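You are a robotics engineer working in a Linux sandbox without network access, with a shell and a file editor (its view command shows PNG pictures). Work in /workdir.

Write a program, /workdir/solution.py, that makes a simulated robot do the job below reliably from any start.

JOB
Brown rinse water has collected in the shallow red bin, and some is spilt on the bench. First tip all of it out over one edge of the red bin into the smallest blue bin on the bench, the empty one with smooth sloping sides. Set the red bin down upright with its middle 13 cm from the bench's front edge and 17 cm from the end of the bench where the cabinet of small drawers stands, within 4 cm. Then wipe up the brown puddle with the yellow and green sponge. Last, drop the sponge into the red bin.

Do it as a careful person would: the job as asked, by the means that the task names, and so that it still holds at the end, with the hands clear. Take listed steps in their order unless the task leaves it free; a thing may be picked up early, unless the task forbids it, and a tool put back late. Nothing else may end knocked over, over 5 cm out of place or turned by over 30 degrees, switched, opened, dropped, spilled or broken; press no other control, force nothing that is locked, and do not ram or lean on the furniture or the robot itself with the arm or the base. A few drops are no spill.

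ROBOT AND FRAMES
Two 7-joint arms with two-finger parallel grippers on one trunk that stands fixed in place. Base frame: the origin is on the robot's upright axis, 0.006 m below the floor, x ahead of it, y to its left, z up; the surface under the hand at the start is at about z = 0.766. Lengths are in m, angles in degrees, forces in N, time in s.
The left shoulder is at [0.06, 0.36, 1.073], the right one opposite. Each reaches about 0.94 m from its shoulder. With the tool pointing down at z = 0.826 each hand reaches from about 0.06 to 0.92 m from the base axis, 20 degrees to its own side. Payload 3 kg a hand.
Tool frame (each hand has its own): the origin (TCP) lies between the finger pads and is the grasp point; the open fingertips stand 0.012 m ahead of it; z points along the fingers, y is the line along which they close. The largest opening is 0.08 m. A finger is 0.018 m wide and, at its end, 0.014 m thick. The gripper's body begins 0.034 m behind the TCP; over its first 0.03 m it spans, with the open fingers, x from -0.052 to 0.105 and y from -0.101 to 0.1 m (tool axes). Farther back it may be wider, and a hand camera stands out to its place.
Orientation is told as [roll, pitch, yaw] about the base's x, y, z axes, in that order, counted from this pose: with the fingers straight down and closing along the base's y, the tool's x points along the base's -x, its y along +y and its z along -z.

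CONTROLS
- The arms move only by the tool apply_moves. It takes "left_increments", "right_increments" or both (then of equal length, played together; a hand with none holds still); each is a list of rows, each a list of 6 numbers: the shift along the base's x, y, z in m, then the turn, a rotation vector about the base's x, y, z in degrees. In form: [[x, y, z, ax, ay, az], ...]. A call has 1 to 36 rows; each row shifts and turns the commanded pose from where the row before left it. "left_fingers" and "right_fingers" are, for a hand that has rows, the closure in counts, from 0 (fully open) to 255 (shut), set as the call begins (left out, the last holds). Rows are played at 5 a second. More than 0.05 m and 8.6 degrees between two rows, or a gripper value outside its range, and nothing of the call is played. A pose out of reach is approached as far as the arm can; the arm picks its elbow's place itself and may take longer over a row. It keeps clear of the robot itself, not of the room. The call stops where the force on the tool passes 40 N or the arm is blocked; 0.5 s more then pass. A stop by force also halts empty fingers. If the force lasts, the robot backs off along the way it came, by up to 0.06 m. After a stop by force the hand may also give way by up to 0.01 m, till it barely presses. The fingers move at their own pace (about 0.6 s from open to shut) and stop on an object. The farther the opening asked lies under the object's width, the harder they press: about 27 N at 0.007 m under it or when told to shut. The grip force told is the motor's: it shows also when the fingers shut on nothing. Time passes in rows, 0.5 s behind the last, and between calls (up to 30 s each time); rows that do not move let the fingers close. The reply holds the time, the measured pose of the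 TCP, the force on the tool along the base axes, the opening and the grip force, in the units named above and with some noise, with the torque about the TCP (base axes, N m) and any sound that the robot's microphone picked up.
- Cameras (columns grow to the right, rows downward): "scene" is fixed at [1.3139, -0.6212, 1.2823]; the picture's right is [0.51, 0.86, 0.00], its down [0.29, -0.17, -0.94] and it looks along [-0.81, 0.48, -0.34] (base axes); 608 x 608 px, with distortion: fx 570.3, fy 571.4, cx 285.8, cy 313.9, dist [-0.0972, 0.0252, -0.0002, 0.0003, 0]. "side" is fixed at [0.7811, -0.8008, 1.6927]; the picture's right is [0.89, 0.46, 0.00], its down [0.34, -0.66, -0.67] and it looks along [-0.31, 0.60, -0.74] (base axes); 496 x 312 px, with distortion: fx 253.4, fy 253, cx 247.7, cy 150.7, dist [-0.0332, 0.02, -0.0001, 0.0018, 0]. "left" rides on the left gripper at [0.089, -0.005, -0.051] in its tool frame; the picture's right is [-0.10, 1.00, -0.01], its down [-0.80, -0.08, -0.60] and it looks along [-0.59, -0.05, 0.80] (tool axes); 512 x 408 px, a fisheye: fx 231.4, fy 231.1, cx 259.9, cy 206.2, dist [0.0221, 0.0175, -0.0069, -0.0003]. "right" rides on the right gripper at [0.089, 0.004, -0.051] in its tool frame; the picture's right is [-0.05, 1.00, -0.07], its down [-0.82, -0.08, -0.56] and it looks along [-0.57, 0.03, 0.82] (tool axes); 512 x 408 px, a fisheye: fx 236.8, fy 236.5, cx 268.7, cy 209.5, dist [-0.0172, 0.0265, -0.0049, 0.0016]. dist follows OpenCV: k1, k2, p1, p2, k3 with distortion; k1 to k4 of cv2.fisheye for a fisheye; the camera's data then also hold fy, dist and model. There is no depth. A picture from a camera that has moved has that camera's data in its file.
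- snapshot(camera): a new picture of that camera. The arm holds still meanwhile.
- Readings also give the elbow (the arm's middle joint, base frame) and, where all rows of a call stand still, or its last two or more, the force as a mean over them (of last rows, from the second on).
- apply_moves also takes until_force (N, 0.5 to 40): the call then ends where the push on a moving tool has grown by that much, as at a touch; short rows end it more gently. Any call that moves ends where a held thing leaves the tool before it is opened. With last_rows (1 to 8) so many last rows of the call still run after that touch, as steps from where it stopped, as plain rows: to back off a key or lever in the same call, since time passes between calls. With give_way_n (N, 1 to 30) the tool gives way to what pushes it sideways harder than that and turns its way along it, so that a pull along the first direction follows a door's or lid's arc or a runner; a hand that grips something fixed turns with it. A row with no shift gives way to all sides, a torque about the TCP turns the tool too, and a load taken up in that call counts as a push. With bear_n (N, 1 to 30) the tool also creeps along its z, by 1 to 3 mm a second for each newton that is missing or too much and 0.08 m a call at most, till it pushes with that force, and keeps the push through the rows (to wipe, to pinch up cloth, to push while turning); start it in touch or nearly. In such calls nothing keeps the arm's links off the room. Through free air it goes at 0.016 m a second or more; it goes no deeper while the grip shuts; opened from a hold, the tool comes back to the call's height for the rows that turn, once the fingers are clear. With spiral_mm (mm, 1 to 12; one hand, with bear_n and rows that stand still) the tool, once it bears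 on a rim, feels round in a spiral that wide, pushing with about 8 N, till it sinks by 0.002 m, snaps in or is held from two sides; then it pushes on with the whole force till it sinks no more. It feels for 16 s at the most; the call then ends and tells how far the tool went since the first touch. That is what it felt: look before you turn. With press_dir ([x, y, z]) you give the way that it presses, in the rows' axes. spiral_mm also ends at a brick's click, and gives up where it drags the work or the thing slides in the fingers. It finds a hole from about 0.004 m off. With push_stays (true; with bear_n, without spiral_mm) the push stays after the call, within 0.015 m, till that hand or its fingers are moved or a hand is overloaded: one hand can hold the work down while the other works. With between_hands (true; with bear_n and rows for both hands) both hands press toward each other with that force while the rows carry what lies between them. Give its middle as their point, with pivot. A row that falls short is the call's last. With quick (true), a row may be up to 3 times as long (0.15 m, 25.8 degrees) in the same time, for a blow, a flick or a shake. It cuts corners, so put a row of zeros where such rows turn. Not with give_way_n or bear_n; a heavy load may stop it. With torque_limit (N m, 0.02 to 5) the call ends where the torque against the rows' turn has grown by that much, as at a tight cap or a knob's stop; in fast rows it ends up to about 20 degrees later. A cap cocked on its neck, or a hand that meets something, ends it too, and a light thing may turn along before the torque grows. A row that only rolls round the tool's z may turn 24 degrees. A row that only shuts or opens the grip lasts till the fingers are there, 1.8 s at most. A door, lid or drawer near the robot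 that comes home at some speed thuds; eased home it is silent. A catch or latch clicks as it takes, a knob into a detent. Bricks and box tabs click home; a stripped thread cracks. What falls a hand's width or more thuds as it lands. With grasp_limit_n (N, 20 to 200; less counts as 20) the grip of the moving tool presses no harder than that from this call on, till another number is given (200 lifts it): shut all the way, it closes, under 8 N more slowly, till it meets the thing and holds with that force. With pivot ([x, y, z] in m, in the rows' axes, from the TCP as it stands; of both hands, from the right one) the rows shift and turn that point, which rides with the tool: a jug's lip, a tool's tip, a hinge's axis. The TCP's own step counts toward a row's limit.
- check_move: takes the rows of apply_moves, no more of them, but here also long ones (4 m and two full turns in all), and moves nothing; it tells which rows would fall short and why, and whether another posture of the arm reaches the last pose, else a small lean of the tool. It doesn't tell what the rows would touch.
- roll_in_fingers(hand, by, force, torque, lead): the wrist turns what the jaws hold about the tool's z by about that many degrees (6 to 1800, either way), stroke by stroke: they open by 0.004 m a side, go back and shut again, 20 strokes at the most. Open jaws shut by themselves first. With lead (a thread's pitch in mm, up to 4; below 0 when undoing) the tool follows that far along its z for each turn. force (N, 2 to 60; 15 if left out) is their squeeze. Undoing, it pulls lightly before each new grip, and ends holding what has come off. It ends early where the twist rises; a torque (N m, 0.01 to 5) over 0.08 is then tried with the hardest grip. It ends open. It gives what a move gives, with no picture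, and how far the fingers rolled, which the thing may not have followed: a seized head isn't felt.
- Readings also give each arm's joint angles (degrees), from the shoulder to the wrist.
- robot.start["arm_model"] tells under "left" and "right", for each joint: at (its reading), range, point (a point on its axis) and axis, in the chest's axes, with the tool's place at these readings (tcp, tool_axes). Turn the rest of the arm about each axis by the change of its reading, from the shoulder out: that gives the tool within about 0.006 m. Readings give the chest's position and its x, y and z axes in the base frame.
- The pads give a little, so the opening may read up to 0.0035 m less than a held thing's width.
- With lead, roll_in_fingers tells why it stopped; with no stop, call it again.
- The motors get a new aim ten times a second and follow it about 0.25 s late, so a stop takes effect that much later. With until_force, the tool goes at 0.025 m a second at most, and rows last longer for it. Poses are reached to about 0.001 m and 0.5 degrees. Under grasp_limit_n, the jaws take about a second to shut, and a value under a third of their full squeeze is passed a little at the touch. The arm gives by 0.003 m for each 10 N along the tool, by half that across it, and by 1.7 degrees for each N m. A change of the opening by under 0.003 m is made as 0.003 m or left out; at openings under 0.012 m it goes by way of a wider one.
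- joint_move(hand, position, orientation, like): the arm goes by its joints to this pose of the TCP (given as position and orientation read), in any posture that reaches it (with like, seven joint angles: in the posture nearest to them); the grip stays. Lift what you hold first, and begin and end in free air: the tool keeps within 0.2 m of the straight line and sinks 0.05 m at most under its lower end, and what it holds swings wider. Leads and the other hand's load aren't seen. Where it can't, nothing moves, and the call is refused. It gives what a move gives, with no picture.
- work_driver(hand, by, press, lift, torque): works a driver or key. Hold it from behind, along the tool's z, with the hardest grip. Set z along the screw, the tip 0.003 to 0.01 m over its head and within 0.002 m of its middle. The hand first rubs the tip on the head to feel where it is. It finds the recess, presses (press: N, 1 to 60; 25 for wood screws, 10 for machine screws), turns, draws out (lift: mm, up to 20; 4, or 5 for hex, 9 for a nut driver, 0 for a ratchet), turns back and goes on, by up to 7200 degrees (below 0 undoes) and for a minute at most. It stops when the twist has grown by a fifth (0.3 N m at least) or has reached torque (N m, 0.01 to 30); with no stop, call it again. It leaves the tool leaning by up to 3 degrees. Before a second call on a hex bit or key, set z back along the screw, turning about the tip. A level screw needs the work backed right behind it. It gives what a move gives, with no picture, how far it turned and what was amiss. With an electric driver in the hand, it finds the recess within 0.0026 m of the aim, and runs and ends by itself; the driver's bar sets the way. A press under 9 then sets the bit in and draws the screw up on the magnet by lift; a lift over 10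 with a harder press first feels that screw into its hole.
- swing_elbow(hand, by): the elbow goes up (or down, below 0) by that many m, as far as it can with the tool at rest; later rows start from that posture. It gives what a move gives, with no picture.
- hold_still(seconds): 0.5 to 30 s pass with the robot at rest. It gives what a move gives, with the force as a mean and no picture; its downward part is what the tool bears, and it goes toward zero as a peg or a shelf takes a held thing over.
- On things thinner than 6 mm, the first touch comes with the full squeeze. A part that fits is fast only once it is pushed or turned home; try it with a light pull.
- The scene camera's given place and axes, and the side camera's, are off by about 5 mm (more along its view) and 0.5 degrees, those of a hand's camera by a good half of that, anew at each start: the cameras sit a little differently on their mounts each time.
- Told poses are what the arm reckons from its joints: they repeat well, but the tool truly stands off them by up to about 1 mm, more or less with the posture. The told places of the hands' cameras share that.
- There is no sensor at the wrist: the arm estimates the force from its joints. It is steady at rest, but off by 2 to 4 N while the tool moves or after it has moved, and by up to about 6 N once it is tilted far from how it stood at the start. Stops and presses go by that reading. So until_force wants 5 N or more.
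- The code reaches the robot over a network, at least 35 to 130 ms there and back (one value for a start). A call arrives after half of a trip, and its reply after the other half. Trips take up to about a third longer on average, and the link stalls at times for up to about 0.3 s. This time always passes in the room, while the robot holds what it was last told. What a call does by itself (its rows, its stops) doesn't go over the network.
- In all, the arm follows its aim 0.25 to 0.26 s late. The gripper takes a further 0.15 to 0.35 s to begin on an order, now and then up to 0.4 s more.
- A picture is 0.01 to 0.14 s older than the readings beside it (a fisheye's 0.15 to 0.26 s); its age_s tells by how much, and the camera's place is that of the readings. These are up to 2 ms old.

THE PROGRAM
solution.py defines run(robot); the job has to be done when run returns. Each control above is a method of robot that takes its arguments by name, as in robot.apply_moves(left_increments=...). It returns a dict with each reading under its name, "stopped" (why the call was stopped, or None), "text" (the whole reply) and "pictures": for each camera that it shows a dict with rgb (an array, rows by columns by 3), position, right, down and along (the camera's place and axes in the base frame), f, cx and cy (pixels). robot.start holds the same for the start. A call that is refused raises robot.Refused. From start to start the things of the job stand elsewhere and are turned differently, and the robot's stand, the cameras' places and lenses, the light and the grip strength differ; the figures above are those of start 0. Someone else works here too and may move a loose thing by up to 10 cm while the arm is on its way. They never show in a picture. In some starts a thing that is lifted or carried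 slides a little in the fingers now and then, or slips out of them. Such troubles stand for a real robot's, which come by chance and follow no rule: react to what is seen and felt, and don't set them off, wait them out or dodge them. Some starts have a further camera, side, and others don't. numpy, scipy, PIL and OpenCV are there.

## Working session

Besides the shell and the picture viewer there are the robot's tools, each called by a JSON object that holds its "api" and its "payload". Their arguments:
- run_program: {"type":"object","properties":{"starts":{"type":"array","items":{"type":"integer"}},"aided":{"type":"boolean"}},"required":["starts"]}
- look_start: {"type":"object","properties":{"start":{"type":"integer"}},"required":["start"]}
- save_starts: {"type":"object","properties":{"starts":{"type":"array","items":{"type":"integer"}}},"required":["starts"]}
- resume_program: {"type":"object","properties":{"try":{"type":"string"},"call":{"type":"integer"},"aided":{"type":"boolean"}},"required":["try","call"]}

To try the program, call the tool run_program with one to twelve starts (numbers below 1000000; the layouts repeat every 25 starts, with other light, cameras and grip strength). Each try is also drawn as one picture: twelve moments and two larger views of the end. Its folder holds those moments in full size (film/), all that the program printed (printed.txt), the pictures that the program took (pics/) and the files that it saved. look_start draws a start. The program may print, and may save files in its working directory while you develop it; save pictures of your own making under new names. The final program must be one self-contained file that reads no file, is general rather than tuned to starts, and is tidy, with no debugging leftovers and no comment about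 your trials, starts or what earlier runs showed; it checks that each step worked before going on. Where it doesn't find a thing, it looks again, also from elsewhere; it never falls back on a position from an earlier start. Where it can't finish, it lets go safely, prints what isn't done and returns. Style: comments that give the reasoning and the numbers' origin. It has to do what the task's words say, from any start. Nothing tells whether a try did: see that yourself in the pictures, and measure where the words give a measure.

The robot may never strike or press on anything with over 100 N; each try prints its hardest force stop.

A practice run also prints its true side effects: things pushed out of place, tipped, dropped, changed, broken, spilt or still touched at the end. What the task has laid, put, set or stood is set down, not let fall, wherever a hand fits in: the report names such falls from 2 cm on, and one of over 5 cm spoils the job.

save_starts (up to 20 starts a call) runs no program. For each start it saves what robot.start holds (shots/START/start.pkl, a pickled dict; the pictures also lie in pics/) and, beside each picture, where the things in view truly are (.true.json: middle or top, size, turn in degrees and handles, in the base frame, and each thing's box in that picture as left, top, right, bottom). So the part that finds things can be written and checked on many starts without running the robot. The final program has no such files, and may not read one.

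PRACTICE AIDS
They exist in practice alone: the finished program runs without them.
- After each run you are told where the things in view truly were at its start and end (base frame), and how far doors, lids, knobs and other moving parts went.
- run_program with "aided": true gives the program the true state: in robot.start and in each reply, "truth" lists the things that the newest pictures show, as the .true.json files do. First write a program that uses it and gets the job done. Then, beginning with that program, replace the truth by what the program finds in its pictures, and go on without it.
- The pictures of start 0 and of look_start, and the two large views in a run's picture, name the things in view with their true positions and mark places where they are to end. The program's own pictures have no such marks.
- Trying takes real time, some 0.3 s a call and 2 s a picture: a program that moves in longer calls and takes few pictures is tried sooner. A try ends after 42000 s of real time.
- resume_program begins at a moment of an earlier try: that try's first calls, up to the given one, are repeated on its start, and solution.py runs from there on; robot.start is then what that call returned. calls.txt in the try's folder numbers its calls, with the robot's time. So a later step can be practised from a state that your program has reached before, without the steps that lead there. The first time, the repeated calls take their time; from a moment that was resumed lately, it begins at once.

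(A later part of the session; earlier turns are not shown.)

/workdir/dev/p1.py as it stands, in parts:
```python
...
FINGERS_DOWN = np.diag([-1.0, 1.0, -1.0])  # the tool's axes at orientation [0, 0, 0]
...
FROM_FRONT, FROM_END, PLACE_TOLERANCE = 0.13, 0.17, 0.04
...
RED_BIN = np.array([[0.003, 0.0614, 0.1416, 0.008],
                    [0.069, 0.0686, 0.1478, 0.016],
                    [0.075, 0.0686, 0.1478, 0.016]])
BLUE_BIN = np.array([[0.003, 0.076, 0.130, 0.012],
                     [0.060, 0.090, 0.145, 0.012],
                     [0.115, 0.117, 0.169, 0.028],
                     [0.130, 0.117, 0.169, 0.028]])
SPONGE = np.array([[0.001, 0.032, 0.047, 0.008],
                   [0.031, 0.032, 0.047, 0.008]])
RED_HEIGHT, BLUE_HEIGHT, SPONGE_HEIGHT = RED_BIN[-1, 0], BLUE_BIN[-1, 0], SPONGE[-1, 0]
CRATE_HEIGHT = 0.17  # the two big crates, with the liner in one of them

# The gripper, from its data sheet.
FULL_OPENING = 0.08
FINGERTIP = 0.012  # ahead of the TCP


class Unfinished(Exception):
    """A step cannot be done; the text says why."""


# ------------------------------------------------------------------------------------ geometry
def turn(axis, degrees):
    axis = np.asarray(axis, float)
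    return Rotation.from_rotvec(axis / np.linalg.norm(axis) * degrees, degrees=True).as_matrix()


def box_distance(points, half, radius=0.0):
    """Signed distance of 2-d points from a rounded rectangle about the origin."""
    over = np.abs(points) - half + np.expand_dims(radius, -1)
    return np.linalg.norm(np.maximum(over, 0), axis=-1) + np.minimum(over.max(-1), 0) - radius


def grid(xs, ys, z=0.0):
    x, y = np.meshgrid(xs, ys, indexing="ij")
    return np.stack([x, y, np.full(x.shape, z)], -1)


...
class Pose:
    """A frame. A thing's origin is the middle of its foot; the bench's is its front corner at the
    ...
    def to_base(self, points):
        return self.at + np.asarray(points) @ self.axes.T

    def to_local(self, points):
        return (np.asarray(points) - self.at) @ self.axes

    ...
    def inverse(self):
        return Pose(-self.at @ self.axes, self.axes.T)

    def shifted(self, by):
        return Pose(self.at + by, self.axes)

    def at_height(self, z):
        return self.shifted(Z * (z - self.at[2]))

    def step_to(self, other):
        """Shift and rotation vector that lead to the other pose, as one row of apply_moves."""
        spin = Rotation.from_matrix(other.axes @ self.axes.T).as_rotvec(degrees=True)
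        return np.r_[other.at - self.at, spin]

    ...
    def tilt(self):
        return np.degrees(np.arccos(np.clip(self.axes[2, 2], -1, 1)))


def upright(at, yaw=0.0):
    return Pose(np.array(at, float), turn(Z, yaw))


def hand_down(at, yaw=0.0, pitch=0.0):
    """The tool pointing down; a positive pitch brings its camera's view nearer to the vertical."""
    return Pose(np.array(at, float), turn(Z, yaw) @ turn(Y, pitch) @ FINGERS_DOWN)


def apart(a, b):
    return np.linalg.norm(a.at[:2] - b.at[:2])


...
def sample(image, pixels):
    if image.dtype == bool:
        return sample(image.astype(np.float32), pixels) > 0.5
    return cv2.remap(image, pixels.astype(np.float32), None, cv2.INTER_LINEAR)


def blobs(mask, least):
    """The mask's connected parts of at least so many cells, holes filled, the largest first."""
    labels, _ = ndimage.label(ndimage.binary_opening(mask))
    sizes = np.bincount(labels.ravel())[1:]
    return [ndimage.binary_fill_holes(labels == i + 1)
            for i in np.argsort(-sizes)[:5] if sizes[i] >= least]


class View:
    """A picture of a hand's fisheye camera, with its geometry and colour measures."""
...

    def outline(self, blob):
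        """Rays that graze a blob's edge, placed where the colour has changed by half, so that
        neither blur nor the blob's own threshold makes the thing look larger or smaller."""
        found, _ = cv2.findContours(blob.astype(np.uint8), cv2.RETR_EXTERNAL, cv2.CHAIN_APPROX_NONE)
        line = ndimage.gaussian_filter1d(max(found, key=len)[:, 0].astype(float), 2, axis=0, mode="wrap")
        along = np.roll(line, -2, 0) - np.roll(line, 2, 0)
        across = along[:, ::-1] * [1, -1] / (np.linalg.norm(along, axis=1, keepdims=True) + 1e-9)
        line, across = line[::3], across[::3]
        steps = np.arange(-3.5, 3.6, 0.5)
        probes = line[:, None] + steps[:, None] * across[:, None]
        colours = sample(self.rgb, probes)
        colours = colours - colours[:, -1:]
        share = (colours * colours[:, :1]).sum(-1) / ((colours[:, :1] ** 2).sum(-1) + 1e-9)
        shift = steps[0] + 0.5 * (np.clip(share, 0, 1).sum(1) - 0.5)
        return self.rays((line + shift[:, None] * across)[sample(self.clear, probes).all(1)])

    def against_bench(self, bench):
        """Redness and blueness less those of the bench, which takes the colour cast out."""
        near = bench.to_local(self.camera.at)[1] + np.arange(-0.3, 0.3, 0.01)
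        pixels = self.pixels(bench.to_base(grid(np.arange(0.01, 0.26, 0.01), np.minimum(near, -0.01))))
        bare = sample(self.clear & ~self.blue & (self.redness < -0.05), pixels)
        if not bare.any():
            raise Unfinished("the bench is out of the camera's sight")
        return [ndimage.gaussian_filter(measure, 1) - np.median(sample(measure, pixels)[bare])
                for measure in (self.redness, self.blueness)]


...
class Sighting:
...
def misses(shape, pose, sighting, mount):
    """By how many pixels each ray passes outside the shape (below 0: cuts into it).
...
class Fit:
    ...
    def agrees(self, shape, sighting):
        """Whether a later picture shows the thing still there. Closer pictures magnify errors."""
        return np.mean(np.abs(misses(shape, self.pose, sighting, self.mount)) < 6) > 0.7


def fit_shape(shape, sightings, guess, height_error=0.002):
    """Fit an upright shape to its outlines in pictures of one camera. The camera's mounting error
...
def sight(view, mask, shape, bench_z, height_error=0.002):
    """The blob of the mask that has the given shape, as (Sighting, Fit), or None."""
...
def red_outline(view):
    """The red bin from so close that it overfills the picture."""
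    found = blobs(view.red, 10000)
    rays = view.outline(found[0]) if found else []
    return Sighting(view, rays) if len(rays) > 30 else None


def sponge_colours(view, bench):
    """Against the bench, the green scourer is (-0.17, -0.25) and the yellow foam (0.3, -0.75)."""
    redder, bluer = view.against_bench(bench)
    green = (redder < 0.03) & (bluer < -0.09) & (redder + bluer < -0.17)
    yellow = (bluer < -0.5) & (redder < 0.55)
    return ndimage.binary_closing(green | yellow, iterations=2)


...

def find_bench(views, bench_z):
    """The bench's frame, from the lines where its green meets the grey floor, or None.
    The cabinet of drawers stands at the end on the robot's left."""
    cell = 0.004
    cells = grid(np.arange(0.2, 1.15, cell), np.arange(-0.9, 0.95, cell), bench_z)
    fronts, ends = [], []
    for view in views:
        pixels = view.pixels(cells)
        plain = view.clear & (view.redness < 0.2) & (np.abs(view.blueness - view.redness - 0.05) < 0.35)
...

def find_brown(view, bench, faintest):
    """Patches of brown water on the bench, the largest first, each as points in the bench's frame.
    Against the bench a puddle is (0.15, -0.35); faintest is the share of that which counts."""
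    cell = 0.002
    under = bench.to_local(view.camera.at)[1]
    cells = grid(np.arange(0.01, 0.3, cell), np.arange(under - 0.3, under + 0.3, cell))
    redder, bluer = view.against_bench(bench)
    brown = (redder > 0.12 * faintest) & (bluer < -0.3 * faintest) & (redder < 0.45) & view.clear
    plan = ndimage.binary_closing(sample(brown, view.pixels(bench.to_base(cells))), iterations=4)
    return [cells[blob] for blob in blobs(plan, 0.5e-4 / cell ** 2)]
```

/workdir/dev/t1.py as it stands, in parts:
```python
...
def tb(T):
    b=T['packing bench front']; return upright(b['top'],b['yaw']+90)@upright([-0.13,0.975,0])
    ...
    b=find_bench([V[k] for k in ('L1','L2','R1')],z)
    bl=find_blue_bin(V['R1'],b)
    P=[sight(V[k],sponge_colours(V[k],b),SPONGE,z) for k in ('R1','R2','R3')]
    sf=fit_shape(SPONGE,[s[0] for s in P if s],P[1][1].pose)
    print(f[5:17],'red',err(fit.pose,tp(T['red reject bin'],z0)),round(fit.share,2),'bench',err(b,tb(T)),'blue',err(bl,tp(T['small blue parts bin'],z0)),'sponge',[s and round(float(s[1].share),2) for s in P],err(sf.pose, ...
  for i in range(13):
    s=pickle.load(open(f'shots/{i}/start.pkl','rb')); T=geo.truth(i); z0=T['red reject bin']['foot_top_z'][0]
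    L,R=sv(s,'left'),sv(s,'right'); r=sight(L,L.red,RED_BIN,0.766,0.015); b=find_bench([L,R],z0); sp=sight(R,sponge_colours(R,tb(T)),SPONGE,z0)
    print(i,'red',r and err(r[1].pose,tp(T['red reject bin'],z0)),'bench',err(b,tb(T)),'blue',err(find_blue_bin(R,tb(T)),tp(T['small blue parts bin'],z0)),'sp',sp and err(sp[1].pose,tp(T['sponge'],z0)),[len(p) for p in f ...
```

View /tmp/a.png

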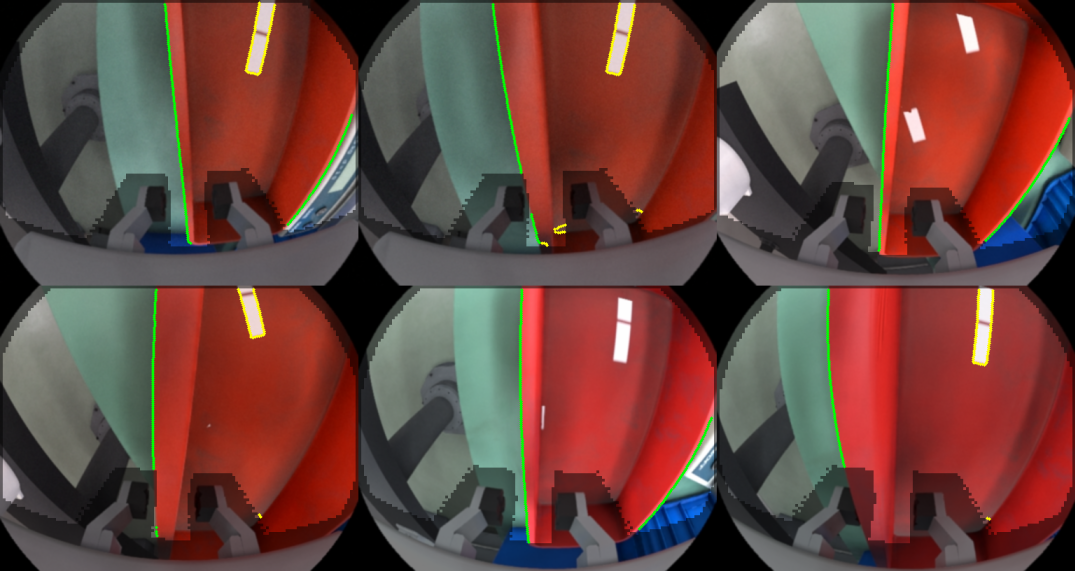

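```bash
cd /workdir; python3 - <<'E'
import re
s=open('dev/p1.py').read()
s=s.replace('''RED_HEIGHT, BLUE''','''SCOURER = SPONGE + [[0.023, 0, 0, 0], [0, 0, 0, 0]]  # its green top layer
RED_HEIGHT, BLUE''')
s=s.replace('''    def outline(self, blob):''','''    def outline(self, blob, convex=True):''')
s=s.replace('''        return self.rays((line + shift[:, None] * across)[sample(self.clear, probes).all(1)])
''','''        rays = self.rays(line + shift[:, None] * across)
        keep = sample(self.clear, probes).all(1)
        if convex:  # then a bay in the outline is a label or a glint
            local = rays @ self.camera.axes
            flat = np.float32(local[:, :2] / local[:, 2:] * self.focal)
            hull = cv2.convexHull(flat)
            depth = np.array([cv2.pointPolygonTest(hull, point.tolist(), True) for point in flat])
            keep &= depth * local[:, 2] ** 2 < 6
        return rays[keep]
''')
a=s.index('def sponge_colours'); b=s.index('def find_bench')
s=s[:a]+'''def covers(view, shape, pose, points):
    """By how many pixels the points appear outside the shape's outline (below 0: within it)."""
    rays = points.reshape(-1, 3) - view.camera.at
    rays /= np.linalg.norm(rays, axis=1, keepdims=True)
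    return misses(shape, pose, Sighting(view, rays), np.zeros(6)).reshape(points.shape[:-1])


def sight_sponge(view, bench):
    """The sponge by its green scourer, which is (-0.2, -0.23) against the bench. Its yellow foam is
    of no use here: a narrow strip of that looks like the puddle."""
    redder, bluer = view.against_bench(bench)
    green = (redder < -0.04) & (bluer < -0.06) & (redder + bluer < -0.19)
    return sight(view, green, SCOURER, bench.at[2])


def find_blue_bin(view, bench, near):
    """The blue bin of the small size that is blue all over inside, that is, empty. In a picture it
    runs into the crate behind it, so only its front and ends are asked to border on other colours.
    near is a rough place, which tells how much of its sides will show."""
    cell = 0.005
    cells = bench.to_base(grid(np.arange(-0.2, 0.5, cell), np.arange(-1.3, 0.05, cell), BLUE_HEIGHT))
    pixels = view.pixels(cells)
    seen = np.float32(sample(view.clear & ~view.red, pixels))
    plan = seen * np.where(sample(view.blue, pixels), 1, -1).astype(np.float32)
    span = np.arange(-60, 61) * cell
    near = upright([*near[:2], bench.at[2]], bench.yaw)
    patch = near.to_base(grid(span, span, BLUE_HEIGHT))
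    best = (0.0, None)
    for yaw in range(-40, 41, 4):
        pose = near @ upright([0, 0, 0], yaw)
        beside = covers(view, BLUE_BIN, pose, patch)
        inside = beside < 0
        edge = inside & (beside > -10)
        around = ~inside & (beside < 10) & (pose.to_local(patch)[..., 0] < 0.05)
        pattern = np.float32(inside / inside.sum() + edge / edge.sum() - 2 * around / around.sum()) / 4
        scores = cv2.filter2D(plan, -1, pattern, borderType=cv2.BORDER_CONSTANT)
        scores /= np.maximum(cv2.filter2D(seen, -1, np.abs(pattern), borderType=cv2.BORDER_CONSTANT), 0.5)
        peak = np.unravel_index(scores.argmax(), scores.shape)
        if scores[peak] > best[0]:
            best = (scores[peak], upright(cells[peak] - Z * BLUE_HEIGHT, pose.yaw))
    score, guess = best
    if score < 0.7:  # 1 is a perfect match; a corner of a bigger crate gives about 0.6
        return None
    rays = np.concatenate([view.outline(blob, convex=False) for blob in blobs(view.blue, 1000)])
    rays = rays[np.abs(covers(view, BLUE_BIN, guess, view.camera.at + rays)) < 10]
    if len(rays) < 30:
        return None
    fit = fit_shape(BLUE_BIN, [Sighting(view, rays)], guess)
    return fit.pose if fit.share > 0.65 else None


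'''+s[b:]
a=s.index('def find_brown')
s=s[:a]+'''def find_brown(view, bench, sponge, faintest):
    """Patches of brown water, the largest first, each as points in the bench's frame. Against the
    bench a puddle is (0.11, -0.2); faintest is the share of that contrast which still counts."""
    cell = 0.002
    under = bench.to_local(view.camera.at)[1]
    cells = grid(np.arange(0.012, 0.3, cell), np.arange(under - 0.3, under + 0.3, cell))
    points = bench.to_base(cells)
    redder, bluer = view.against_bench(bench)
    brown = (redder - bluer > 0.31 * faintest) & (bluer < -0.12 * faintest) & (redder > 0) & ~view.red
    plan = sample(brown & view.clear, view.pixels(points))
    if sponge is not None:
        plan &= covers(view, SPONGE + [0, 0.006, 0.006, 0], sponge, points) > 2
    plan = ndimage.binary_closing(ndimage.binary_opening(plan), iterations=4)  # bridges glints
    return [cells[blob] for blob in blobs(plan, 0.5e-4 / cell ** 2)]


class Clutter:
    """What stands on the bench around a place, from a picture taken above it. Seen from there, each
    thing covers its own foot and the bench behind it, so bench that shows is free all the way up."""
    CELL = 0.004

    def __init__(self, view, bench, blue_bin):
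        self.blue_bin = blue_bin
        self.corner = Pose(bench.to_base([-0.2, bench.to_local(view.camera.at)[1] - 0.45, 0]), bench.axes)
        points = self.corner.to_base(grid(np.arange(0, 0.75, self.CELL), np.arange(0, 0.9, self.CELL)))
        pixels = view.pixels(points)
        known = sample(view.clear, pixels) & (bench.to_local(points)[..., 0] > 0.02)
        known &= covers(view, BLUE_BIN, blue_bin, points) > 5
        # The opening takes out ring gauges (0.03 wide) that mirror a crate's blue.
        crates = ndimage.binary_opening(known & sample(view.blue, pixels), iterations=5)
        redder, bluer = view.against_bench(bench)
        metal = ndimage.binary_opening(known & sample((bluer > 0.03) & (redder + bluer > 0.17), pixels))
        self.crates = ndimage.distance_transform_edt(~crates) * self.CELL
        self.low_things = ndimage.distance_transform_edt(~metal) * self.CELL

    def _least(self, distances, points):
        index = np.round(self.corner.to_local(points).reshape(-1, 3)[:, :2] / self.CELL).astype(int)
        return distances[tuple(np.clip(index, 0, np.array(distances.shape) - 1).T)].min()

    def room_for_hand(self, tool):
        """The gap between a hand that works at bench level and the bins, which are taller."""
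        points = tool.to_base(HAND_OUTLINE)
        to_rim = box_distance(self.blue_bin.to_local(points)[:, :2], BLUE_BIN[-1, 1:3], BLUE_BIN[-1, 3])
        return min(to_rim.min(), self._least(self.crates, points) - CRATE_BULGE)

    def room_on_bench(self, points):
        return self._least(self.low_things, points)
'''
s=s.replace('''CRATE_HEIGHT = 0.17  # the two big crates, with the liner in one of them
''','''CRATE_HEIGHT = 0.17  # the two big crates, with the liner in one of them
CRATE_BULGE = 0.022  # by which that liner stands out over the crate's foot
''')
s=s.replace('''FINGERTIP = 0.012  # ahead of the TCP
''','''FINGERTIP = 0.012  # ahead of the TCP
PALM = 0.034  # behind the TCP
# Round the underside of the palm, with the camera's stalk on one side and a block on the other.
HAND_OUTLINE = np.array([[x, side * y, -PALM] for side in (1, -1) for x, y in (
    (0.105, 0.02), (0.075, 0.02), (0.045, 0.025), (0.032, 0.05), (0.032, 0.075), (0.03, 0.102), (0, 0.102),
    (-0.03, 0.102), (-0.032, 0.075), (-0.032, 0.05), (-0.052, 0.025), (-0.052, 0))])
''')
s=s.replace('''class Unfinished(Exception):
    """A step cannot be done; the text says why."""''','''class Setback(Exception):
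    """A step did not work out; the text says what was seen or felt."""''').replace('raise Unfinished','raise Setback')
open('dev/p1.py','w').write(s)
E
cat > dev/p2.py <<'E'


# -------------------------------------------------------------------------------------- moving

ROW_TIME, ROWS_PER_CALL = 0.2, 36
ROW_SHIFT, ROW_TURN = 0.048, 8.4  # just under the most that a row may ask
TOUCH = 7.0  # the force reading is off by up to 4 N in motion


class Arm:
    def __init__(self, robot, side):
        self.robot, self.side = robot, side
        self._read(robot.start)

    def _read(self, reply):
        spin = Rotation.from_euler("xyz", reply[f"{self.side}_orientation"], degrees=True).as_matrix()
        self.pose = Pose(np.array(reply[f"{self.side}_position"], float), spin @ FINGERS_DOWN)
        self.opening = reply[f"{self.side}_width"]
        self.squeeze = reply[f"{self.side}_finger_force"]
        return reply

    def look(self):
        picture = self._read(self.robot.snapshot(camera=self.side))["pictures"][self.side]
        return View(picture, self.side, self.pose, self.opening)

    def wait(self, seconds):
        self._read(self.robot.hold_still(seconds=seconds))

    def _play(self, rows, **options):
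        """Play the rows; return why they were stopped, or None."""
        for part in np.array_split(np.array(rows), -(-len(rows) // ROWS_PER_CALL)):
            reply = self._read(self.robot.apply_moves(**{f"{self.side}_increments": part.tolist()}, **options))
            if reply["stopped"]:
                return reply["stopped"]
        return None

    def _rows(self, poses, speed, spin, eased):
        rows, last = [], self.pose
        shift, swing = min(speed * ROW_TIME, ROW_SHIFT), min(spin * ROW_TIME, ROW_TURN)
        for pose in poses:
            leg = last.step_to(pose)
            count = max(np.linalg.norm(leg[:3]) / shift, np.linalg.norm(leg[3:]) / swing, 1e-6)
            if eased:  # half a cosine, whose middle is pi / 2 times as fast as its mean
                done = (1 - np.cos(np.linspace(0, np.pi, int(np.ceil(count * np.pi / 2)) + 1))) / 2
            else:
                done = np.linspace(0, 1, int(np.ceil(count)) + 1)
            rows.extend(np.diff(done)[:, None] * leg)
            last = pose
        return rows

    def move(self, *poses, speed=0.22, spin=40.0, eased=False, **options):
        """Go through the poses on straight lines, at no more than speed m/s and spin degrees/s."""
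        stopped = self._play(self._rows(poses, speed, spin, eased), **options)
        if stopped:
            raise Setback(f"the {self.side} hand {stopped}")
        short = self.pose.step_to(poses[-1])
        if np.linalg.norm(short[:3]) > 0.015 or np.linalg.norm(short[3:]) > 5:
            raise Setback(f"the {self.side} hand did not get to {poses[-1].at.round(3)}")

    def feel(self, pose, speed=0.025):
        """Go toward the pose, but only until something is touched; return whether that happened."""
        return bool(self._play(self._rows([pose], speed, 10.0, False), until_force=TOUCH))

    def grip(self, opening, **options):
        counts = int(round(255 * (1 - opening / FULL_OPENING)))
        self._play([np.zeros(6)], **{f"{self.side}_fingers": counts}, **options)

    def reaches(self, *poses):
        rows = [a.step_to(b).tolist() for a, b in zip((self.pose,) + poses, poses)]
        return "fall short" not in self.robot.check_move(**{f"{self.side}_increments": rows})["text"]

    def travel(self, pose, over):
        """Go to the pose without coming below the height over on the way across. The hand turns by
        way of yaw 0 where it changes sides, since the wrist cannot go round the other way."""
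        way = [self.pose.at_height(max(over, self.pose.at[2])), pose.at_height(max(over, pose.at[2])), pose]
        if abs(self.pose.yaw - pose.yaw) > 150:
            way.insert(1, hand_down((way[0].at + way[1].at) / 2, (self.pose.yaw + pose.yaw) / 2))
        self.move(*way)


# ------------------------------------------------------------------------------------- the job

# The bench's height is told as about 0.766; this only starts the fit that measures it.
ROUGH_BENCH_Z, ROUGH_BENCH_Z_ERROR = 0.766, 0.015
TRIES = 4

# The red bin is pinched in the middle of the long wall that faces the robot: nothing stands on that
# side, and the load's lever is only half the bin's width. The wall is 3 mm thick and its middle
# 0.0635 from the bin's. 0.025 under the rim the pads clear the lip and the palm keeps 9 mm off it.
RED_WALL = 0.003
RED_GRIP = hand_down([-0.0635, 0, RED_HEIGHT - 0.025], yaw=-90)
RED_SPOUT = np.array([0, 0.145, RED_HEIGHT])  # the middle of the short edge that the water leaves by
RED_CARRY = BLUE_HEIGHT + 0.045  # its foot above the bench

# Tipping over the short edge keeps the stream (0.12 wide) well within the blue bin's mouth (0.2).
# Rows: tilt, the spout's place along the blue bin, its height above the bench. The spout sinks to
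# the rim's level as soon as the tilt allows, for a short fall. Upright walls drain past 90 degrees.
TIPPING = np.array([[0, 0.03, RED_CARRY + RED_HEIGHT],
                    [45, -0.03, BLUE_HEIGHT + 0.03],
                    [65, -0.03, BLUE_HEIGHT + 0.005],
                    [106, -0.03, BLUE_HEIGHT + 0.005]])

# The sponge is pinched across its width, with the fingertips above the ring gauges' 0.014 and so
# well clear of the bench in wiping. Squashed to this opening it pushes back with about 8 N.
SPONGE_GRIP_HEIGHT, SPONGE_OPENING = FINGERTIP + 0.015, 0.036
WIPE_PRESS = 0.005  # the foam gives about 1 mm for each newton


class Job:
    def __init__(self, robot):
        self.left, self.right = Arm(robot, "left"), Arm(robot, "right")
        self.bench = self.red_bin = self.blue_bin = self.sponge = self.puddle = None
        self.poured = self.placed = self.wiped = self.dropped = False

    @property
    def bench_z(self):
        return ROUGH_BENCH_Z if self.bench is None else self.bench.at[2]

    @property
    def above_all(self):
        """A height of the TCP at which the fingers, even with the sponge, pass over the crates."""
        return self.bench_z + CRATE_HEIGHT + 0.05

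    def look_from(self, arm, pose):
        arm.travel(pose, self.above_all)
        return arm.look()

    # ---- finding things

    def find_red_bin(self):
        """Look for the red bin from above; return its sighting. The hand is pitched, so that the
        camera stands behind the bench's front edge and still sees it."""
        places = [(0.56, 0.42), (0.56, 0.15), (0.66, 0.5), (0.45, 0.4)]
        if self.red_bin is not None:
            places.insert(0, self.red_bin.at[:2])
        for x, y in places:
            view = self.look_from(self.left, hand_down([x, y, self.bench_z + 0.3], pitch=28))
            found = sight(view, view.red, RED_BIN, self.bench_z, ROUGH_BENCH_Z_ERROR)
            if found:
                self.red_bin = found[1].pose
                return found[0]
        raise Setback("the red bin is not to be seen standing upright on the bench")

    def find_blue_bin(self):
        places = [(0.56, -0.08), (0.56, -0.25), (0.62, 0.02), (0.56, -0.45)]
        if self.blue_bin is not None:
            places.insert(0, self.blue_bin.at[:2] - [0, 0.05])
        for x, y in places:
            view = self.look_from(self.right, hand_down([x, y, self.bench_z + 0.42], pitch=20))
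            found = find_blue_bin(view, self.bench, view.camera.at + X * 0.05)
            if found:
                self.blue_bin = found
                return view
        raise Setback("the small blue bin is not to be seen")

    def find_sponge(self):
        """Look for the sponge from above the bench's front strip; return its sighting."""
        beside = self.bench.to_local(self.blue_bin.at)[1]
        places = [self.bench.to_base([0.2, beside - gap, 0]) for gap in (0.42, 0.3, 0.6, 0.75)]
        if self.sponge is not None:
            places.insert(0, self.sponge.at + X * 0.07)
        for x, y, _ in places:
            view = self.look_from(self.right, hand_down([x, y, self.bench_z + 0.26], pitch=20))
            found = sight_sponge(view, self.bench)
            if found:
                self.sponge = found[1].pose
                return found[0]
        raise Setback("the sponge is not to be seen lying on the bench")

    def survey(self):
        """Find the bench's height by the red bin that stands on it, and then its edges."""
        views = [self.find_red_bin().view]
        height = self.red_bin.at[2]
        for arm, x, y in ((self.right, 0.56, -0.15), (self.left, 0.5, 0.58), (self.right, 0.5, -0.45)):
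            views.append(self.look_from(arm, hand_down([x, y, height + 0.42], pitch=20)))
            self.bench = find_bench(views, height)
            if self.bench is not None and self.bench.to_local(self.red_bin.at)[1] < -0.05:
                return
        self.bench = None
        raise Setback("the bench's front edge and end are not to be seen")

    # ---- the red bin

    def holds_red_bin(self):
        return RED_WALL / 2 < self.left.opening < 3 * RED_WALL and self.left.squeeze > 10

    def aim_at_red_bin(self):
        """Bring the open fingers over the red bin's wall. It has to lie midway between them to about a
        millimetre, or their closing jerks the bin and the water splashes: hence three views, each with
        the hand turned otherwise. If they disagree, the bin has been moved meanwhile."""
        for _ in range(TRIES):
            sightings = [self.find_red_bin()]
            view = self.look_from(self.left, self.red_bin @ hand_down([0, 0.05, RED_HEIGHT + 0.18], -90))
            found = sight(view, view.red, RED_BIN, self.bench_z, ROUGH_BENCH_Z_ERROR)
            if not found or apart(found[1].pose, self.red_bin) > 0.02:
                continue
            sightings.append(found[0])
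            fit = fit_shape(RED_BIN, sightings, found[1].pose, ROUGH_BENCH_Z_ERROR)
            self.left.grip(0.03)
            self.left.move((fit.pose @ RED_GRIP).at_height(fit.pose.at[2] + RED_HEIGHT + FINGERTIP + 0.015))
            close = red_outline(self.left.look())
            if close:
                fit = fit_shape(RED_BIN, sightings + [close], fit.pose, ROUGH_BENCH_Z_ERROR)
                if fit.share > 0.7:
                    return fit
        raise Setback("the views of the red bin do not agree")

    def take_red_bin(self):
        fit = self.aim_at_red_bin()
        self.red_bin = fit.pose
        self.bench = self.bench.at_height(fit.pose.at[2])
        if self.left.feel(fit.pose @ RED_GRIP):
            raise Setback("the fingers met something on the way to the red bin's wall")
        close = red_outline(self.left.look())
        if not (close and fit.agrees(RED_BIN, close)):
            raise Setback("the red bin's wall is not between the fingers")
        self.left.grip(0.013)  # the narrowest that the fingers go to directly
        self.left.grip(0.0, grasp_limit_n=60)  # above their full squeeze; a limit makes them shut slowly
        if not self.holds_red_bin():
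            raise Setback("the fingers did not get the red bin's wall")
        self.carry(self.red_bin.shifted(Z * RED_CARRY), speed=0.08)

    def carry(self, *poses, speed=0.12, spin=15.0, eased=True):
        """Move the held red bin through these poses of its own."""
        self.left.move(*(pose @ RED_GRIP for pose in poses), speed=speed, spin=spin, eased=eased)
        if not self.holds_red_bin():
            raise Setback("the red bin has left the fingers")

    def tipped(self, tilt):
        """The red bin's pose over the blue bin at this tilt."""
        along, height = (np.interp(tilt, TIPPING[:, 0], TIPPING[:, column]) for column in (1, 2))
        axes = self.blue_bin.axes @ turn(X, -tilt)
        spout = self.blue_bin.at_height(self.bench_z).to_base([0, along, height])
        return Pose(spout - axes @ RED_SPOUT, axes)

    def tip(self, to, rate):
        now = (self.left.pose @ RED_GRIP.inverse()).tilt
        tilts = np.linspace(now, to, int(abs(to - now) / (rate * ROW_TIME)) + 2)[1:]
        self.carry(*map(self.tipped, tilts), speed=0.2, spin=40.0, eased=False)

    def pour(self):
        for _ in range(TRIES):
            self.find_blue_bin()
            # From here the right hand still sees the blue bin, clear of the red one's rising end.
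            watch = self.blue_bin.at + self.bench.axes @ [-0.08, -0.45, 0.47]
            self.right.move(Pose(watch, turn(X, 30) @ FINGERS_DOWN))
            self.carry(self.tipped(0))
            seen = find_blue_bin(self.right.look(), self.bench, self.blue_bin.at)
            if seen is not None and apart(seen, self.blue_bin) < 0.02:
                break
            self.carry(self.red_bin.shifted(Z * RED_CARRY))
        else:
            raise Setback("the blue bin is not under the red one")
        self.tip(45, rate=12.0)
        self.tip(TIPPING[-1, 0], rate=6.0)  # slowly, so that the water runs and does not gush
        self.left.wait(3.0)  # the last of it drips off
        if not self.holds_red_bin():
            raise Setback("the red bin has left the fingers")
        self.poured = True
        self.tip(0, rate=25.0)

    def set_down(self, place):
        """Stand the held red bin on the bench, by touch, and let go of it."""
        place = place.at_height(self.bench_z)
        self.carry(place.shifted(Z * RED_CARRY), place.shifted(Z * 0.035), speed=0.18, spin=25.0)
        touched = self.left.feel((place @ RED_GRIP).shifted(Z * -0.012), speed=0.015)
        if not touched or self.left.pose.at[2] > (place @ RED_GRIP).at[2] + 0.03:
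            raise Setback("the red bin did not come down on the bench")
        self.red_bin = place
        self.left.grip(0.03)
        self.left.move(self.left.pose.at_height(self.above_all), speed=0.12)

    def red_bin_is_placed(self):
        """Measure it; half of the tolerance is kept for the errors of measuring."""
        self.find_red_bin()
        self.placed = apart(self.red_bin, self.red_place) < PLACE_TOLERANCE / 2
        return self.placed

    @property
    def red_place(self):
        return self.bench @ upright([FROM_FRONT, -FROM_END, 0])

    def empty_and_place_red_bin(self):
        self.take_red_bin()
        if not self.poured:
            self.pour()
        self.set_down(self.red_place)
        if not self.red_bin_is_placed():
            raise Setback("the red bin stands off its place")

    # ---- the sponge

    def holds_sponge(self):
        return self.right.opening < SPONGE_OPENING + 0.012 and self.right.squeeze > 2

    def sponge_grip(self, clutter):
        """The best grip across the sponge, and the room that it leaves the hand. Where a bin is in the
        way, the hand goes askew or off the middle, by as much as the open fingers and the foam allow."""
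        options = []
        for yaw in self.sponge.yaw + np.array([-90, 90]):
            for skew in range(-15, 16, 5):
                for shift in np.arange(-0.015, 0.016, 0.005):
                    if -95 < yaw + skew < 165:  # the wrist's range here
                        grip = hand_down(self.sponge.to_base([0, shift, 0]), yaw + skew)
                        grip = grip.at_height(self.bench_z + SPONGE_GRIP_HEIGHT)
                        room = clutter.room_for_hand(grip)
                        cost = ((skew / 15) ** 2 + (shift / 0.015) ** 2 + abs(yaw - 90) / 900
                                + (max(0.0, 0.025 - room) / 0.007) ** 2)
                        options.append((cost, room, grip))
        _, room, grip = min(options, key=lambda option: option[0])
        return grip, room

    def take_sponge(self):
        self.right.grip(FULL_OPENING)
        for _ in range(TRIES):
            first = self.find_sponge()
            clutter = Clutter(first.view, self.bench, self.blue_bin)
            if self.puddle is None:
                self.note_puddle(first.view, self.sponge)
            grip, room = self.sponge_grip(clutter)
            if room < 0.005:
                raise Setback("there is no room for the hand at the sponge")
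            found = sight_sponge(self.look_from(self.right, grip.shifted(Z * 0.13)), self.bench)
            if not found or apart(found[1].pose, self.sponge) > 0.018:
                continue
            fit = fit_shape(SCOURER, [first, found[0]], found[1].pose)
            self.sponge = fit.pose
            grip, _ = self.sponge_grip(clutter)
            self.right.move(grip.at_height(self.bench_z + SPONGE_HEIGHT + FINGERTIP + 0.012), speed=0.08)
            close = sight_sponge(self.right.look(), self.bench)
            if close and apart(close[1].pose, self.sponge) < 0.012:
                self.sponge = fit_shape(SCOURER, [first, found[0], close[0]], fit.pose).pose
                break
        else:
            raise Setback("the views of the sponge do not agree")
        grip, _ = self.sponge_grip(clutter)
        if self.right.feel(grip):
            if self.right.pose.at[2] > grip.at[2] + 0.004:
                raise Setback("the fingers met something on the way to the sponge")
            self.right.move(self.right.pose.shifted(Z * 0.003))  # off the top of a ring gauge
        self.right.grip(SPONGE_OPENING)
        if not self.holds_sponge():
            raise Setback("the fingers did not get the sponge")
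        self.in_hand = self.right.pose.inverse() @ self.sponge.at_height(self.bench_z)
        self.bring_sponge(self.right.pose.shifted(Z * 0.03), speed=0.08)

    def bring_sponge(self, *poses, **options):
        self.right.move(*poses, **options)
        if not self.holds_sponge():
            raise Setback("the sponge has left the fingers")

    def note_puddle(self, view, sponge):
        patches = find_brown(view, self.bench, sponge, faintest=0.4)
        if patches and np.ptp(patches[0], axis=0).max() > 0.025:
            self.puddle = patches[0]

    def look_past_sponge(self, place):
        """A view of a place on the bench, which the held sponge leaves free on the camera's side."""
        pose = self.bench @ hand_down([place[0], place[1] + 0.035, CRATE_HEIGHT + 0.05], 90)
        view = self.look_from(self.right, pose)
        if not self.holds_sponge():
            raise Setback("the sponge has left the fingers")
        return view

    def wipe_over(self, wet, clutter, press):
        """Strokes square to the front edge, with the sponge broadside on. The hand then shows its narrow
        side to the blue bin, and the fingers' flats push the sponge along."""
        (near, right, _), (far, left, _) = wet.min(0), wet.max(0)
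        half_width, half_length = SPONGE[-1, 1:3]

        def tool(x, y, z):
            pose = self.bench @ hand_down([x, y, z], 90)
            return pose.shifted(-pose.axes @ self.in_hand.at)

        # Two lanes at the least, whose outer sides overlap the water's by 0.02.
        spread = max((left - right) / 2 + 0.02 - half_length, 0.008)
        lanes = (left + right) / 2 + np.linspace(-spread, spread, 2 + int(spread / 0.025))
        lanes = np.r_[lanes.mean(), lanes]
        start, end = far + half_width + 0.012, max(near - 0.005, half_width + 0.01)
        foot = grid(np.linspace(-half_width, half_width, 9), np.linspace(-1, 1, 15) * (half_length + spread))
        while start > far - half_width / 2 and (
                clutter.room_on_bench(self.bench.to_base(foot[-3:] + [start, lanes[0], 0])) < 0.006
                or clutter.room_for_hand(tool(start, lanes[1], 0)) < 0.012):
            start -= 0.004
        for index in range(len(lanes)):
            while lanes[index] > right and min(clutter.room_for_hand(tool(x, lanes[index], 0))
                                               for x in np.linspace(start, end, 4)) < 0.012:
                lanes[index] -= 0.002
        self.bring_sponge(tool(start, lanes[0], 0).at_height(self.right.pose.at[2]))
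        self.bring_sponge(tool(start, lanes[0], 0.015), speed=0.12)
        self.bring_sponge(tool(start, lanes[0], -press), speed=0.025)
        back = min(start, far + 0.015)
        self.bring_sponge(*(tool(x, y, -press) for y in lanes for x in (back, end, back)), speed=0.06)
        self.bring_sponge(self.right.pose.shifted(Z * 0.03), speed=0.06)

    def wipe(self):
        if not self.holds_sponge():
            self.take_sponge()
        beside = self.bench.to_local(self.blue_bin.at)[1]
        for gap in (0.28, 0.45, 0.62):
            if self.puddle is None:
                view = self.look_past_sponge([0.12, beside - gap])
                self.note_puddle(view, view.tool @ self.in_hand)
        if self.puddle is None:
            raise Setback("the puddle is not to be seen")
        middle, wet = self.puddle.mean(0), [self.puddle]
        view = self.look_past_sponge(middle)
        for count in range(TRIES):
            self.wipe_over(np.concatenate(wet), Clutter(view, self.bench, self.blue_bin), WIPE_PRESS + 0.001 * count)
            view = self.look_past_sponge(middle)
            wet = [patch for patch in find_brown(view, self.bench, view.tool @ self.in_hand, faintest=0.25)
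                   if np.linalg.norm(patch.mean(0) - middle) < 0.08]
            if not wet:
                self.wiped = True
                return
        raise Setback("brown water still shows on the bench")

    def drop_pose(self):
        """Where to let go. The red bin stands at the edge of the right arm's reach, so the sponge goes
        in toward its near end, with the hand leaning outward no more than it has to."""
        rim = self.bench_z + RED_HEIGHT
        for lean, along in ((0, 0.06), (12, 0.07), (22, 0.07), (32, 0.07), (42, 0.07), (52, 0.08)):
            target = self.red_bin.to_base([0, -along, 0])
            outward = (target - RIGHT_SHOULDER) * [1, 1, 0]
            outward /= np.linalg.norm(outward)
            axes = turn(np.cross(outward, Z), lean) @ hand_down(target, self.red_bin.yaw + 90).axes
            lowest = (np.r_[HAND_OUTLINE, OPEN_FINGERTIPS] @ axes[2]).min()
            pose = Pose(target - axes @ (self.in_hand.to_base(Z * SPONGE_HEIGHT / 2)), axes)
            pose = pose.at_height(rim + 0.01 - lowest)
            spare = pose.shifted(outward * 0.012)
            if self.right.reaches(spare.at_height(self.above_all), spare):
                break
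        return pose

    def sponge_is_in_red_bin(self):
        view = self.find_red_bin().view
        cell = 0.004
        mouth = self.red_bin.to_base(grid(np.arange(-0.058, 0.059, cell), np.arange(-0.138, 0.139, cell), RED_HEIGHT))
        foam = ~view.red & (view.redness + view.blueness < -0.25)
        return sample(foam, view.pixels(mouth)).sum() * cell ** 2 > 0.001

    def drop_sponge(self):
        if not self.red_bin_is_placed():
            self.empty_and_place_red_bin()
        if not self.holds_sponge():
            self.take_sponge()
        self.left.move(LEFT_ASIDE)
        home = hand_down(self.right.pose.at, self.bench.yaw + 90).at_height(self.above_all)
        self.right.travel(home, self.above_all)
        pose = self.drop_pose()
        self.bring_sponge(pose.at_height(self.above_all), eased=True)
        self.bring_sponge(pose, speed=0.08)
        self.right.grip(FULL_OPENING)
        self.right.move(pose.at_height(self.above_all), home)
        self.dropped = self.sponge_is_in_red_bin()
        if not self.dropped:
            raise Setback("the sponge is not in the red bin")

    # ---- recovering

    def make_safe(self):
        """After a setback: the red bin back on the bench, and the hands up in free air."""
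        if self.holds_red_bin():
            held = self.left.pose @ RED_GRIP.inverse()
            if held.tilt > 10:
                self.tip(0, rate=15.0)
            else:
                self.carry(held.at_height(self.bench_z + RED_CARRY))
            self.set_down(self.red_bin)
        for arm in (self.left, self.right):
            if arm.opening < 0.02:
                arm.grip(0.03)
            if arm.pose.at[2] < self.above_all - 0.01:
                arm.move(arm.pose.at_height(self.above_all), speed=0.1)

    def attempt(self, step):
        for _ in range(TRIES):
            try:
                step()
                return True
            except Setback as setback:
                print(f"{step.__name__}: {setback}")
                self.make_safe()
        return False


RIGHT_SHOULDER = np.array([0.06, -0.36, 1.073])
LEFT_ASIDE = hand_down([0.4, 0.68, 1.2])
OPEN_FINGERTIPS = np.array([[x, y, FINGERTIP] for x in (-0.01, 0.01) for y in (-0.055, 0.055)])


def run(robot):
    job = Job(robot)
    try:
        for step in (job.survey, job.empty_and_place_red_bin, job.wipe, job.drop_sponge):
            if not job.attempt(step):
                break
    except (Setback, robot.Refused) as trouble:
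        print(f"Giving up: {trouble}")
    print(job.poured, job.placed, job.wiped, job.dropped)
E
cat > dev/dbg.py <<'E'


# ---- development logging (not part of the final program)
import pickle as _pk, time as _tm, traceback as _tb, sys as _sys
_real_run = run
_LOG = open('log.txt', 'w'); _VIEWS = []; _T = {}
def _log(*a): print(*a, file=_LOG, flush=True)
def _ps(p): return None if p is None else f"{p.at.round(4).tolist()} yaw {p.yaw:.1f} tilt {p.tilt:.1f}"
class _Proxy:
    def __init__(s, r): s.r = r; s.start = r.start; s.Refused = r.Refused; s.n = 0
    def __getattr__(s, name):
        def call(**kw):
            rep = getattr(s.r, name)(**kw); s.n += 1
            h = kw.get('camera') or kw.get('hand') or ('right' if 'right_increments' in kw else 'left')
            who = '>'.join(f.name for f in _tb.extract_stack()[:-1] if f.name in vars(Job) and f.name != 'attempt')
            if name == 'check_move': _log(s.n, who, 'check', rep['text'][:120]); return rep
            if name == 'snapshot': _log(s.n, who, 'snap', h, 'view', len(_VIEWS))
            else:
                extra = {k: v for k, v in rep.items() if k not in s.start and not any(w in k for w in ('allow', 'mean', 'truth', 'stopped'))}
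                _log(s.n, f"t={rep['time_s']}", who, h[0], rep[h+'_position'], rep[h+'_orientation'], 'F', rep[h+'_wrist_force'], 'w', rep[h+'_width'], 'g', rep[h+'_finger_force'], 'q', [round(q) for q in rep[h+'_joint angles']], 'STOP '+rep['stopped'][:150] if rep['stopped'] else '', 'EXTRA %s' % extra if extra else '')
            if name == 'snapshot':
                for t in rep.get('truth') or []:
                    if t['name'] in ('red reject bin', 'small blue parts bin', 'sponge'):
                        v = (t['centre'], t.get('yaw'), t.get('tilt'))
                        if _T.get(t['name']) != v: _log('      TRUE', t['name'], *v)
                        _T[t['name']] = v
                s.truth = rep.get('truth'); s.pic = rep['pictures']
            return rep
        return call
def _wrap(name, fmt):
    f = globals()[name]
    def g(*a, **k):
        r = f(*a, **k); _log('   ', name, None if r is None else fmt(r)); return r
    globals()[name] = g
_wrap('fit_shape', lambda r: f"{_ps(r.pose)} share {r.share:.2f}")
_wrap('find_bench', _ps); _wrap('find_blue_bin', _ps)
_wrap('find_brown', lambda r: [(len(p), p.min(0)[:2].round(3).tolist(), p.max(0)[:2].round(3).tolist()) for p in r])
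_look = Arm.look
def _look2(self):
    v = _look(self); _VIEWS.append((self.robot.n, self.robot.pic[self.side], self.side, (self.pose.at, self.pose.axes), self.opening, self.robot.truth)); return v
Arm.look = _look2
def run(robot):
    t0 = _tm.time()
    try: _real_run(_Proxy(robot))
    finally:
        _pk.dump(_VIEWS, open('views.pkl', 'wb')); _log('real', round(_tm.time() - t0))
E
cat > dev/build.sh <<'E'
#!/bin/sh
cd /workdir; cat dev/p1.py dev/p2.py "$@" > solution.py; python3 -m py_compile solution.py
E
chmod +x dev/build.sh; dev/build.sh dev/dbg.py
python3 - <<'E'
s=open('/workdir/dev/t1.py').read()
s=s.replace("sight(V[k],sponge_colours(V[k],b),SPONGE,z)","sight_sponge(V[k],b)").replace("fit_shape(SPONGE","fit_shape(SCOURER").replace("find_blue_bin(V['R1'],b)","find_blue_bin(V['R1'],b,V['R1'].camera.at+X*.1)").replace("find_brown(V['R2'],b,0.4)","find_brown(V['R2'],b,P[1][1].pose,0.25)").replace("sight(R,sponge_colours(R,tb(T)),SPONGE,z0)","sight_sponge(R,tb(T))").replace("find_blue_bin(R,tb(T))","find_blue_bin(R,tb(T),R.camera.at+X*.1)").replace("find_brown(R,tb(T),0.4)","find_brown(R,tb(T),sp and sp[1].pose,0.4)")
open('/workdir/dev/t1.py','w').write(s)
E
python3 dev/t1.py | cut -c1-250 | sed -E 's/bench \[[^]]*\]//'
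```

```text
006_start12/ red [-0.9 -0.1 -1.   0.6] 1.0  blue [ 212.7 -610.9   -0.8  -12.5] sponge [1.0, 1.0, 1.0] [ 0.5 -0.7 -0.3 -0.1] [(732, array([54., 72.]))] 0.6
006_start27/ red [0.5 2.5 1.7 0.5] 0.8  blue None sponge [1.0, 1.0, 1.0] [-0.2  0.6  1.5  0.3] [(765, array([56., 72.]))] 0.6
006_start28/ red [ 0.7  0.8 -7.1  0.3] 0.96  blue [ 187.9 -678.7   -7.1  -15.6] sponge [1.0, 1.0, 1.0] [ 0.7 -1.7 -3.7 -0.3] [(803, array([58., 72.]))] 0.6
006_start29/ red [-0.1  0.   4.2 -0.4] 1.0  blue [ 0.4 -0.8  3.7  0.3] sponge [1.0, 0.98, 0.88] [ 0.4 -0.7  3.4 -0.3] [(720, array([54., 72.]))] 0.6
006_start31/ red [-0.6  1.3  2.   0.3] 0.98  blue None sponge [1.0, 1.0, 1.0] [-0.1 -3.3  2.6  0.1] [(793, array([58., 74.]))] 0.8
006_start32/ red [-2.1 -0.3 -1.2 -0.4] 0.98  blue None sponge [1.0, 1.0, 1.0] [-1.5  0.8 -2.6 -0.3] [(730, array([56., 72.]))] 0.6
006_start35/ red [-1.7 -2.1  1.5 -0.4] 0.99  blue [-2.  -5.1  1.6 -0.4] sponge [1.0, 1.0, 1.0] [ 1.7 -3.3  1.5  0.2] [(702, array([56., 68.]))] 0.6
006_start36/ red [-1.2  0.2  5.5  0.2] 0.96  blue None sponge [0.71, 0.98, 1.0] [-0.1 -2.6  2.8  0.3] [(669, array([54., 68.]))] 0.6
0 red [ 3.6 -1.7 -1.7  0.8]  blue [ 193.6 -637.1   -0.1    5.9] sp [-3.  -3.4 -0.4 -0. ] [694]
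1 red [-2.9 -1.9  2.8 -0.1]  blue [ 223.7 -599.9    1.2   -2.6] sp [-0.7 -1.3  1.   0.3] [596]
2 red [ 1.7 -4.9 -1.4  0.3]  blue [ 2.9 -1.2 -0.   0. ] sp [-0.9 -5.9 -0.1  0. ] [643]
3 red [-0.7  1.2 -2.8  0.8]  blue [ 145.3 -689.7    1.1   -3.2] sp [-5.7  1.3  0.8 -0.5] [584]
4 red [ 2.9 -6.  -5.7 -0.2] bench None blue [ 271.5 -599.6    0.3    2. ] sp [ 1.2 -1.2 -0.3  0.1] [530]
5 red [  3.7  -3.2 -10.    0.1]  blue [ 217.9 -635.3    0.3   -7.4] sp [ 3.8 -3.6 -0.3 -0.4] [624]
6 red [ 0.6 -1.7 -2.4  0.3]  blue [-0.2 -1.9 -1.5  0.4] sp [ 2.7 -1.7 -0.1  0.7] [660]
7 red [-1.5 -2.2 -0.9 -0.2]  blue [ 268.2 -603.6    1.3    2.7] sp [-5.6 -1.6  0.7  0. ] [659]
8 red [ 2.1  5.2 -0.5  0.5]  blue [ 176.  -629.3    1.2   -8. ] sp [-2.  -1.1  0.5 -0.2] [674]
9 red [ 1.7 -2.5 -5.3 -0.1]  blue None sp [-10.3  -0.5  -0.6  -0.3] [593]
10 red [ 2.9 -0.9 -8.1  0.1]  blue [ 1.5  1.5 -2.  -0.3] sp [-0.3 -1.6 -0.5 -0.7] [643]
11 red [ 5.7  1.9 -5.9  0.1]  blue None sp [ 2.8 -0.2 -0.4  1.4] [681]
12 red [ 2.9  0.2 -5.7  0.3]  blue [ 208.9 -593.5    1.2   -7.5] sp [-1.2 -3.7  0.8 -0.1] [560]
```

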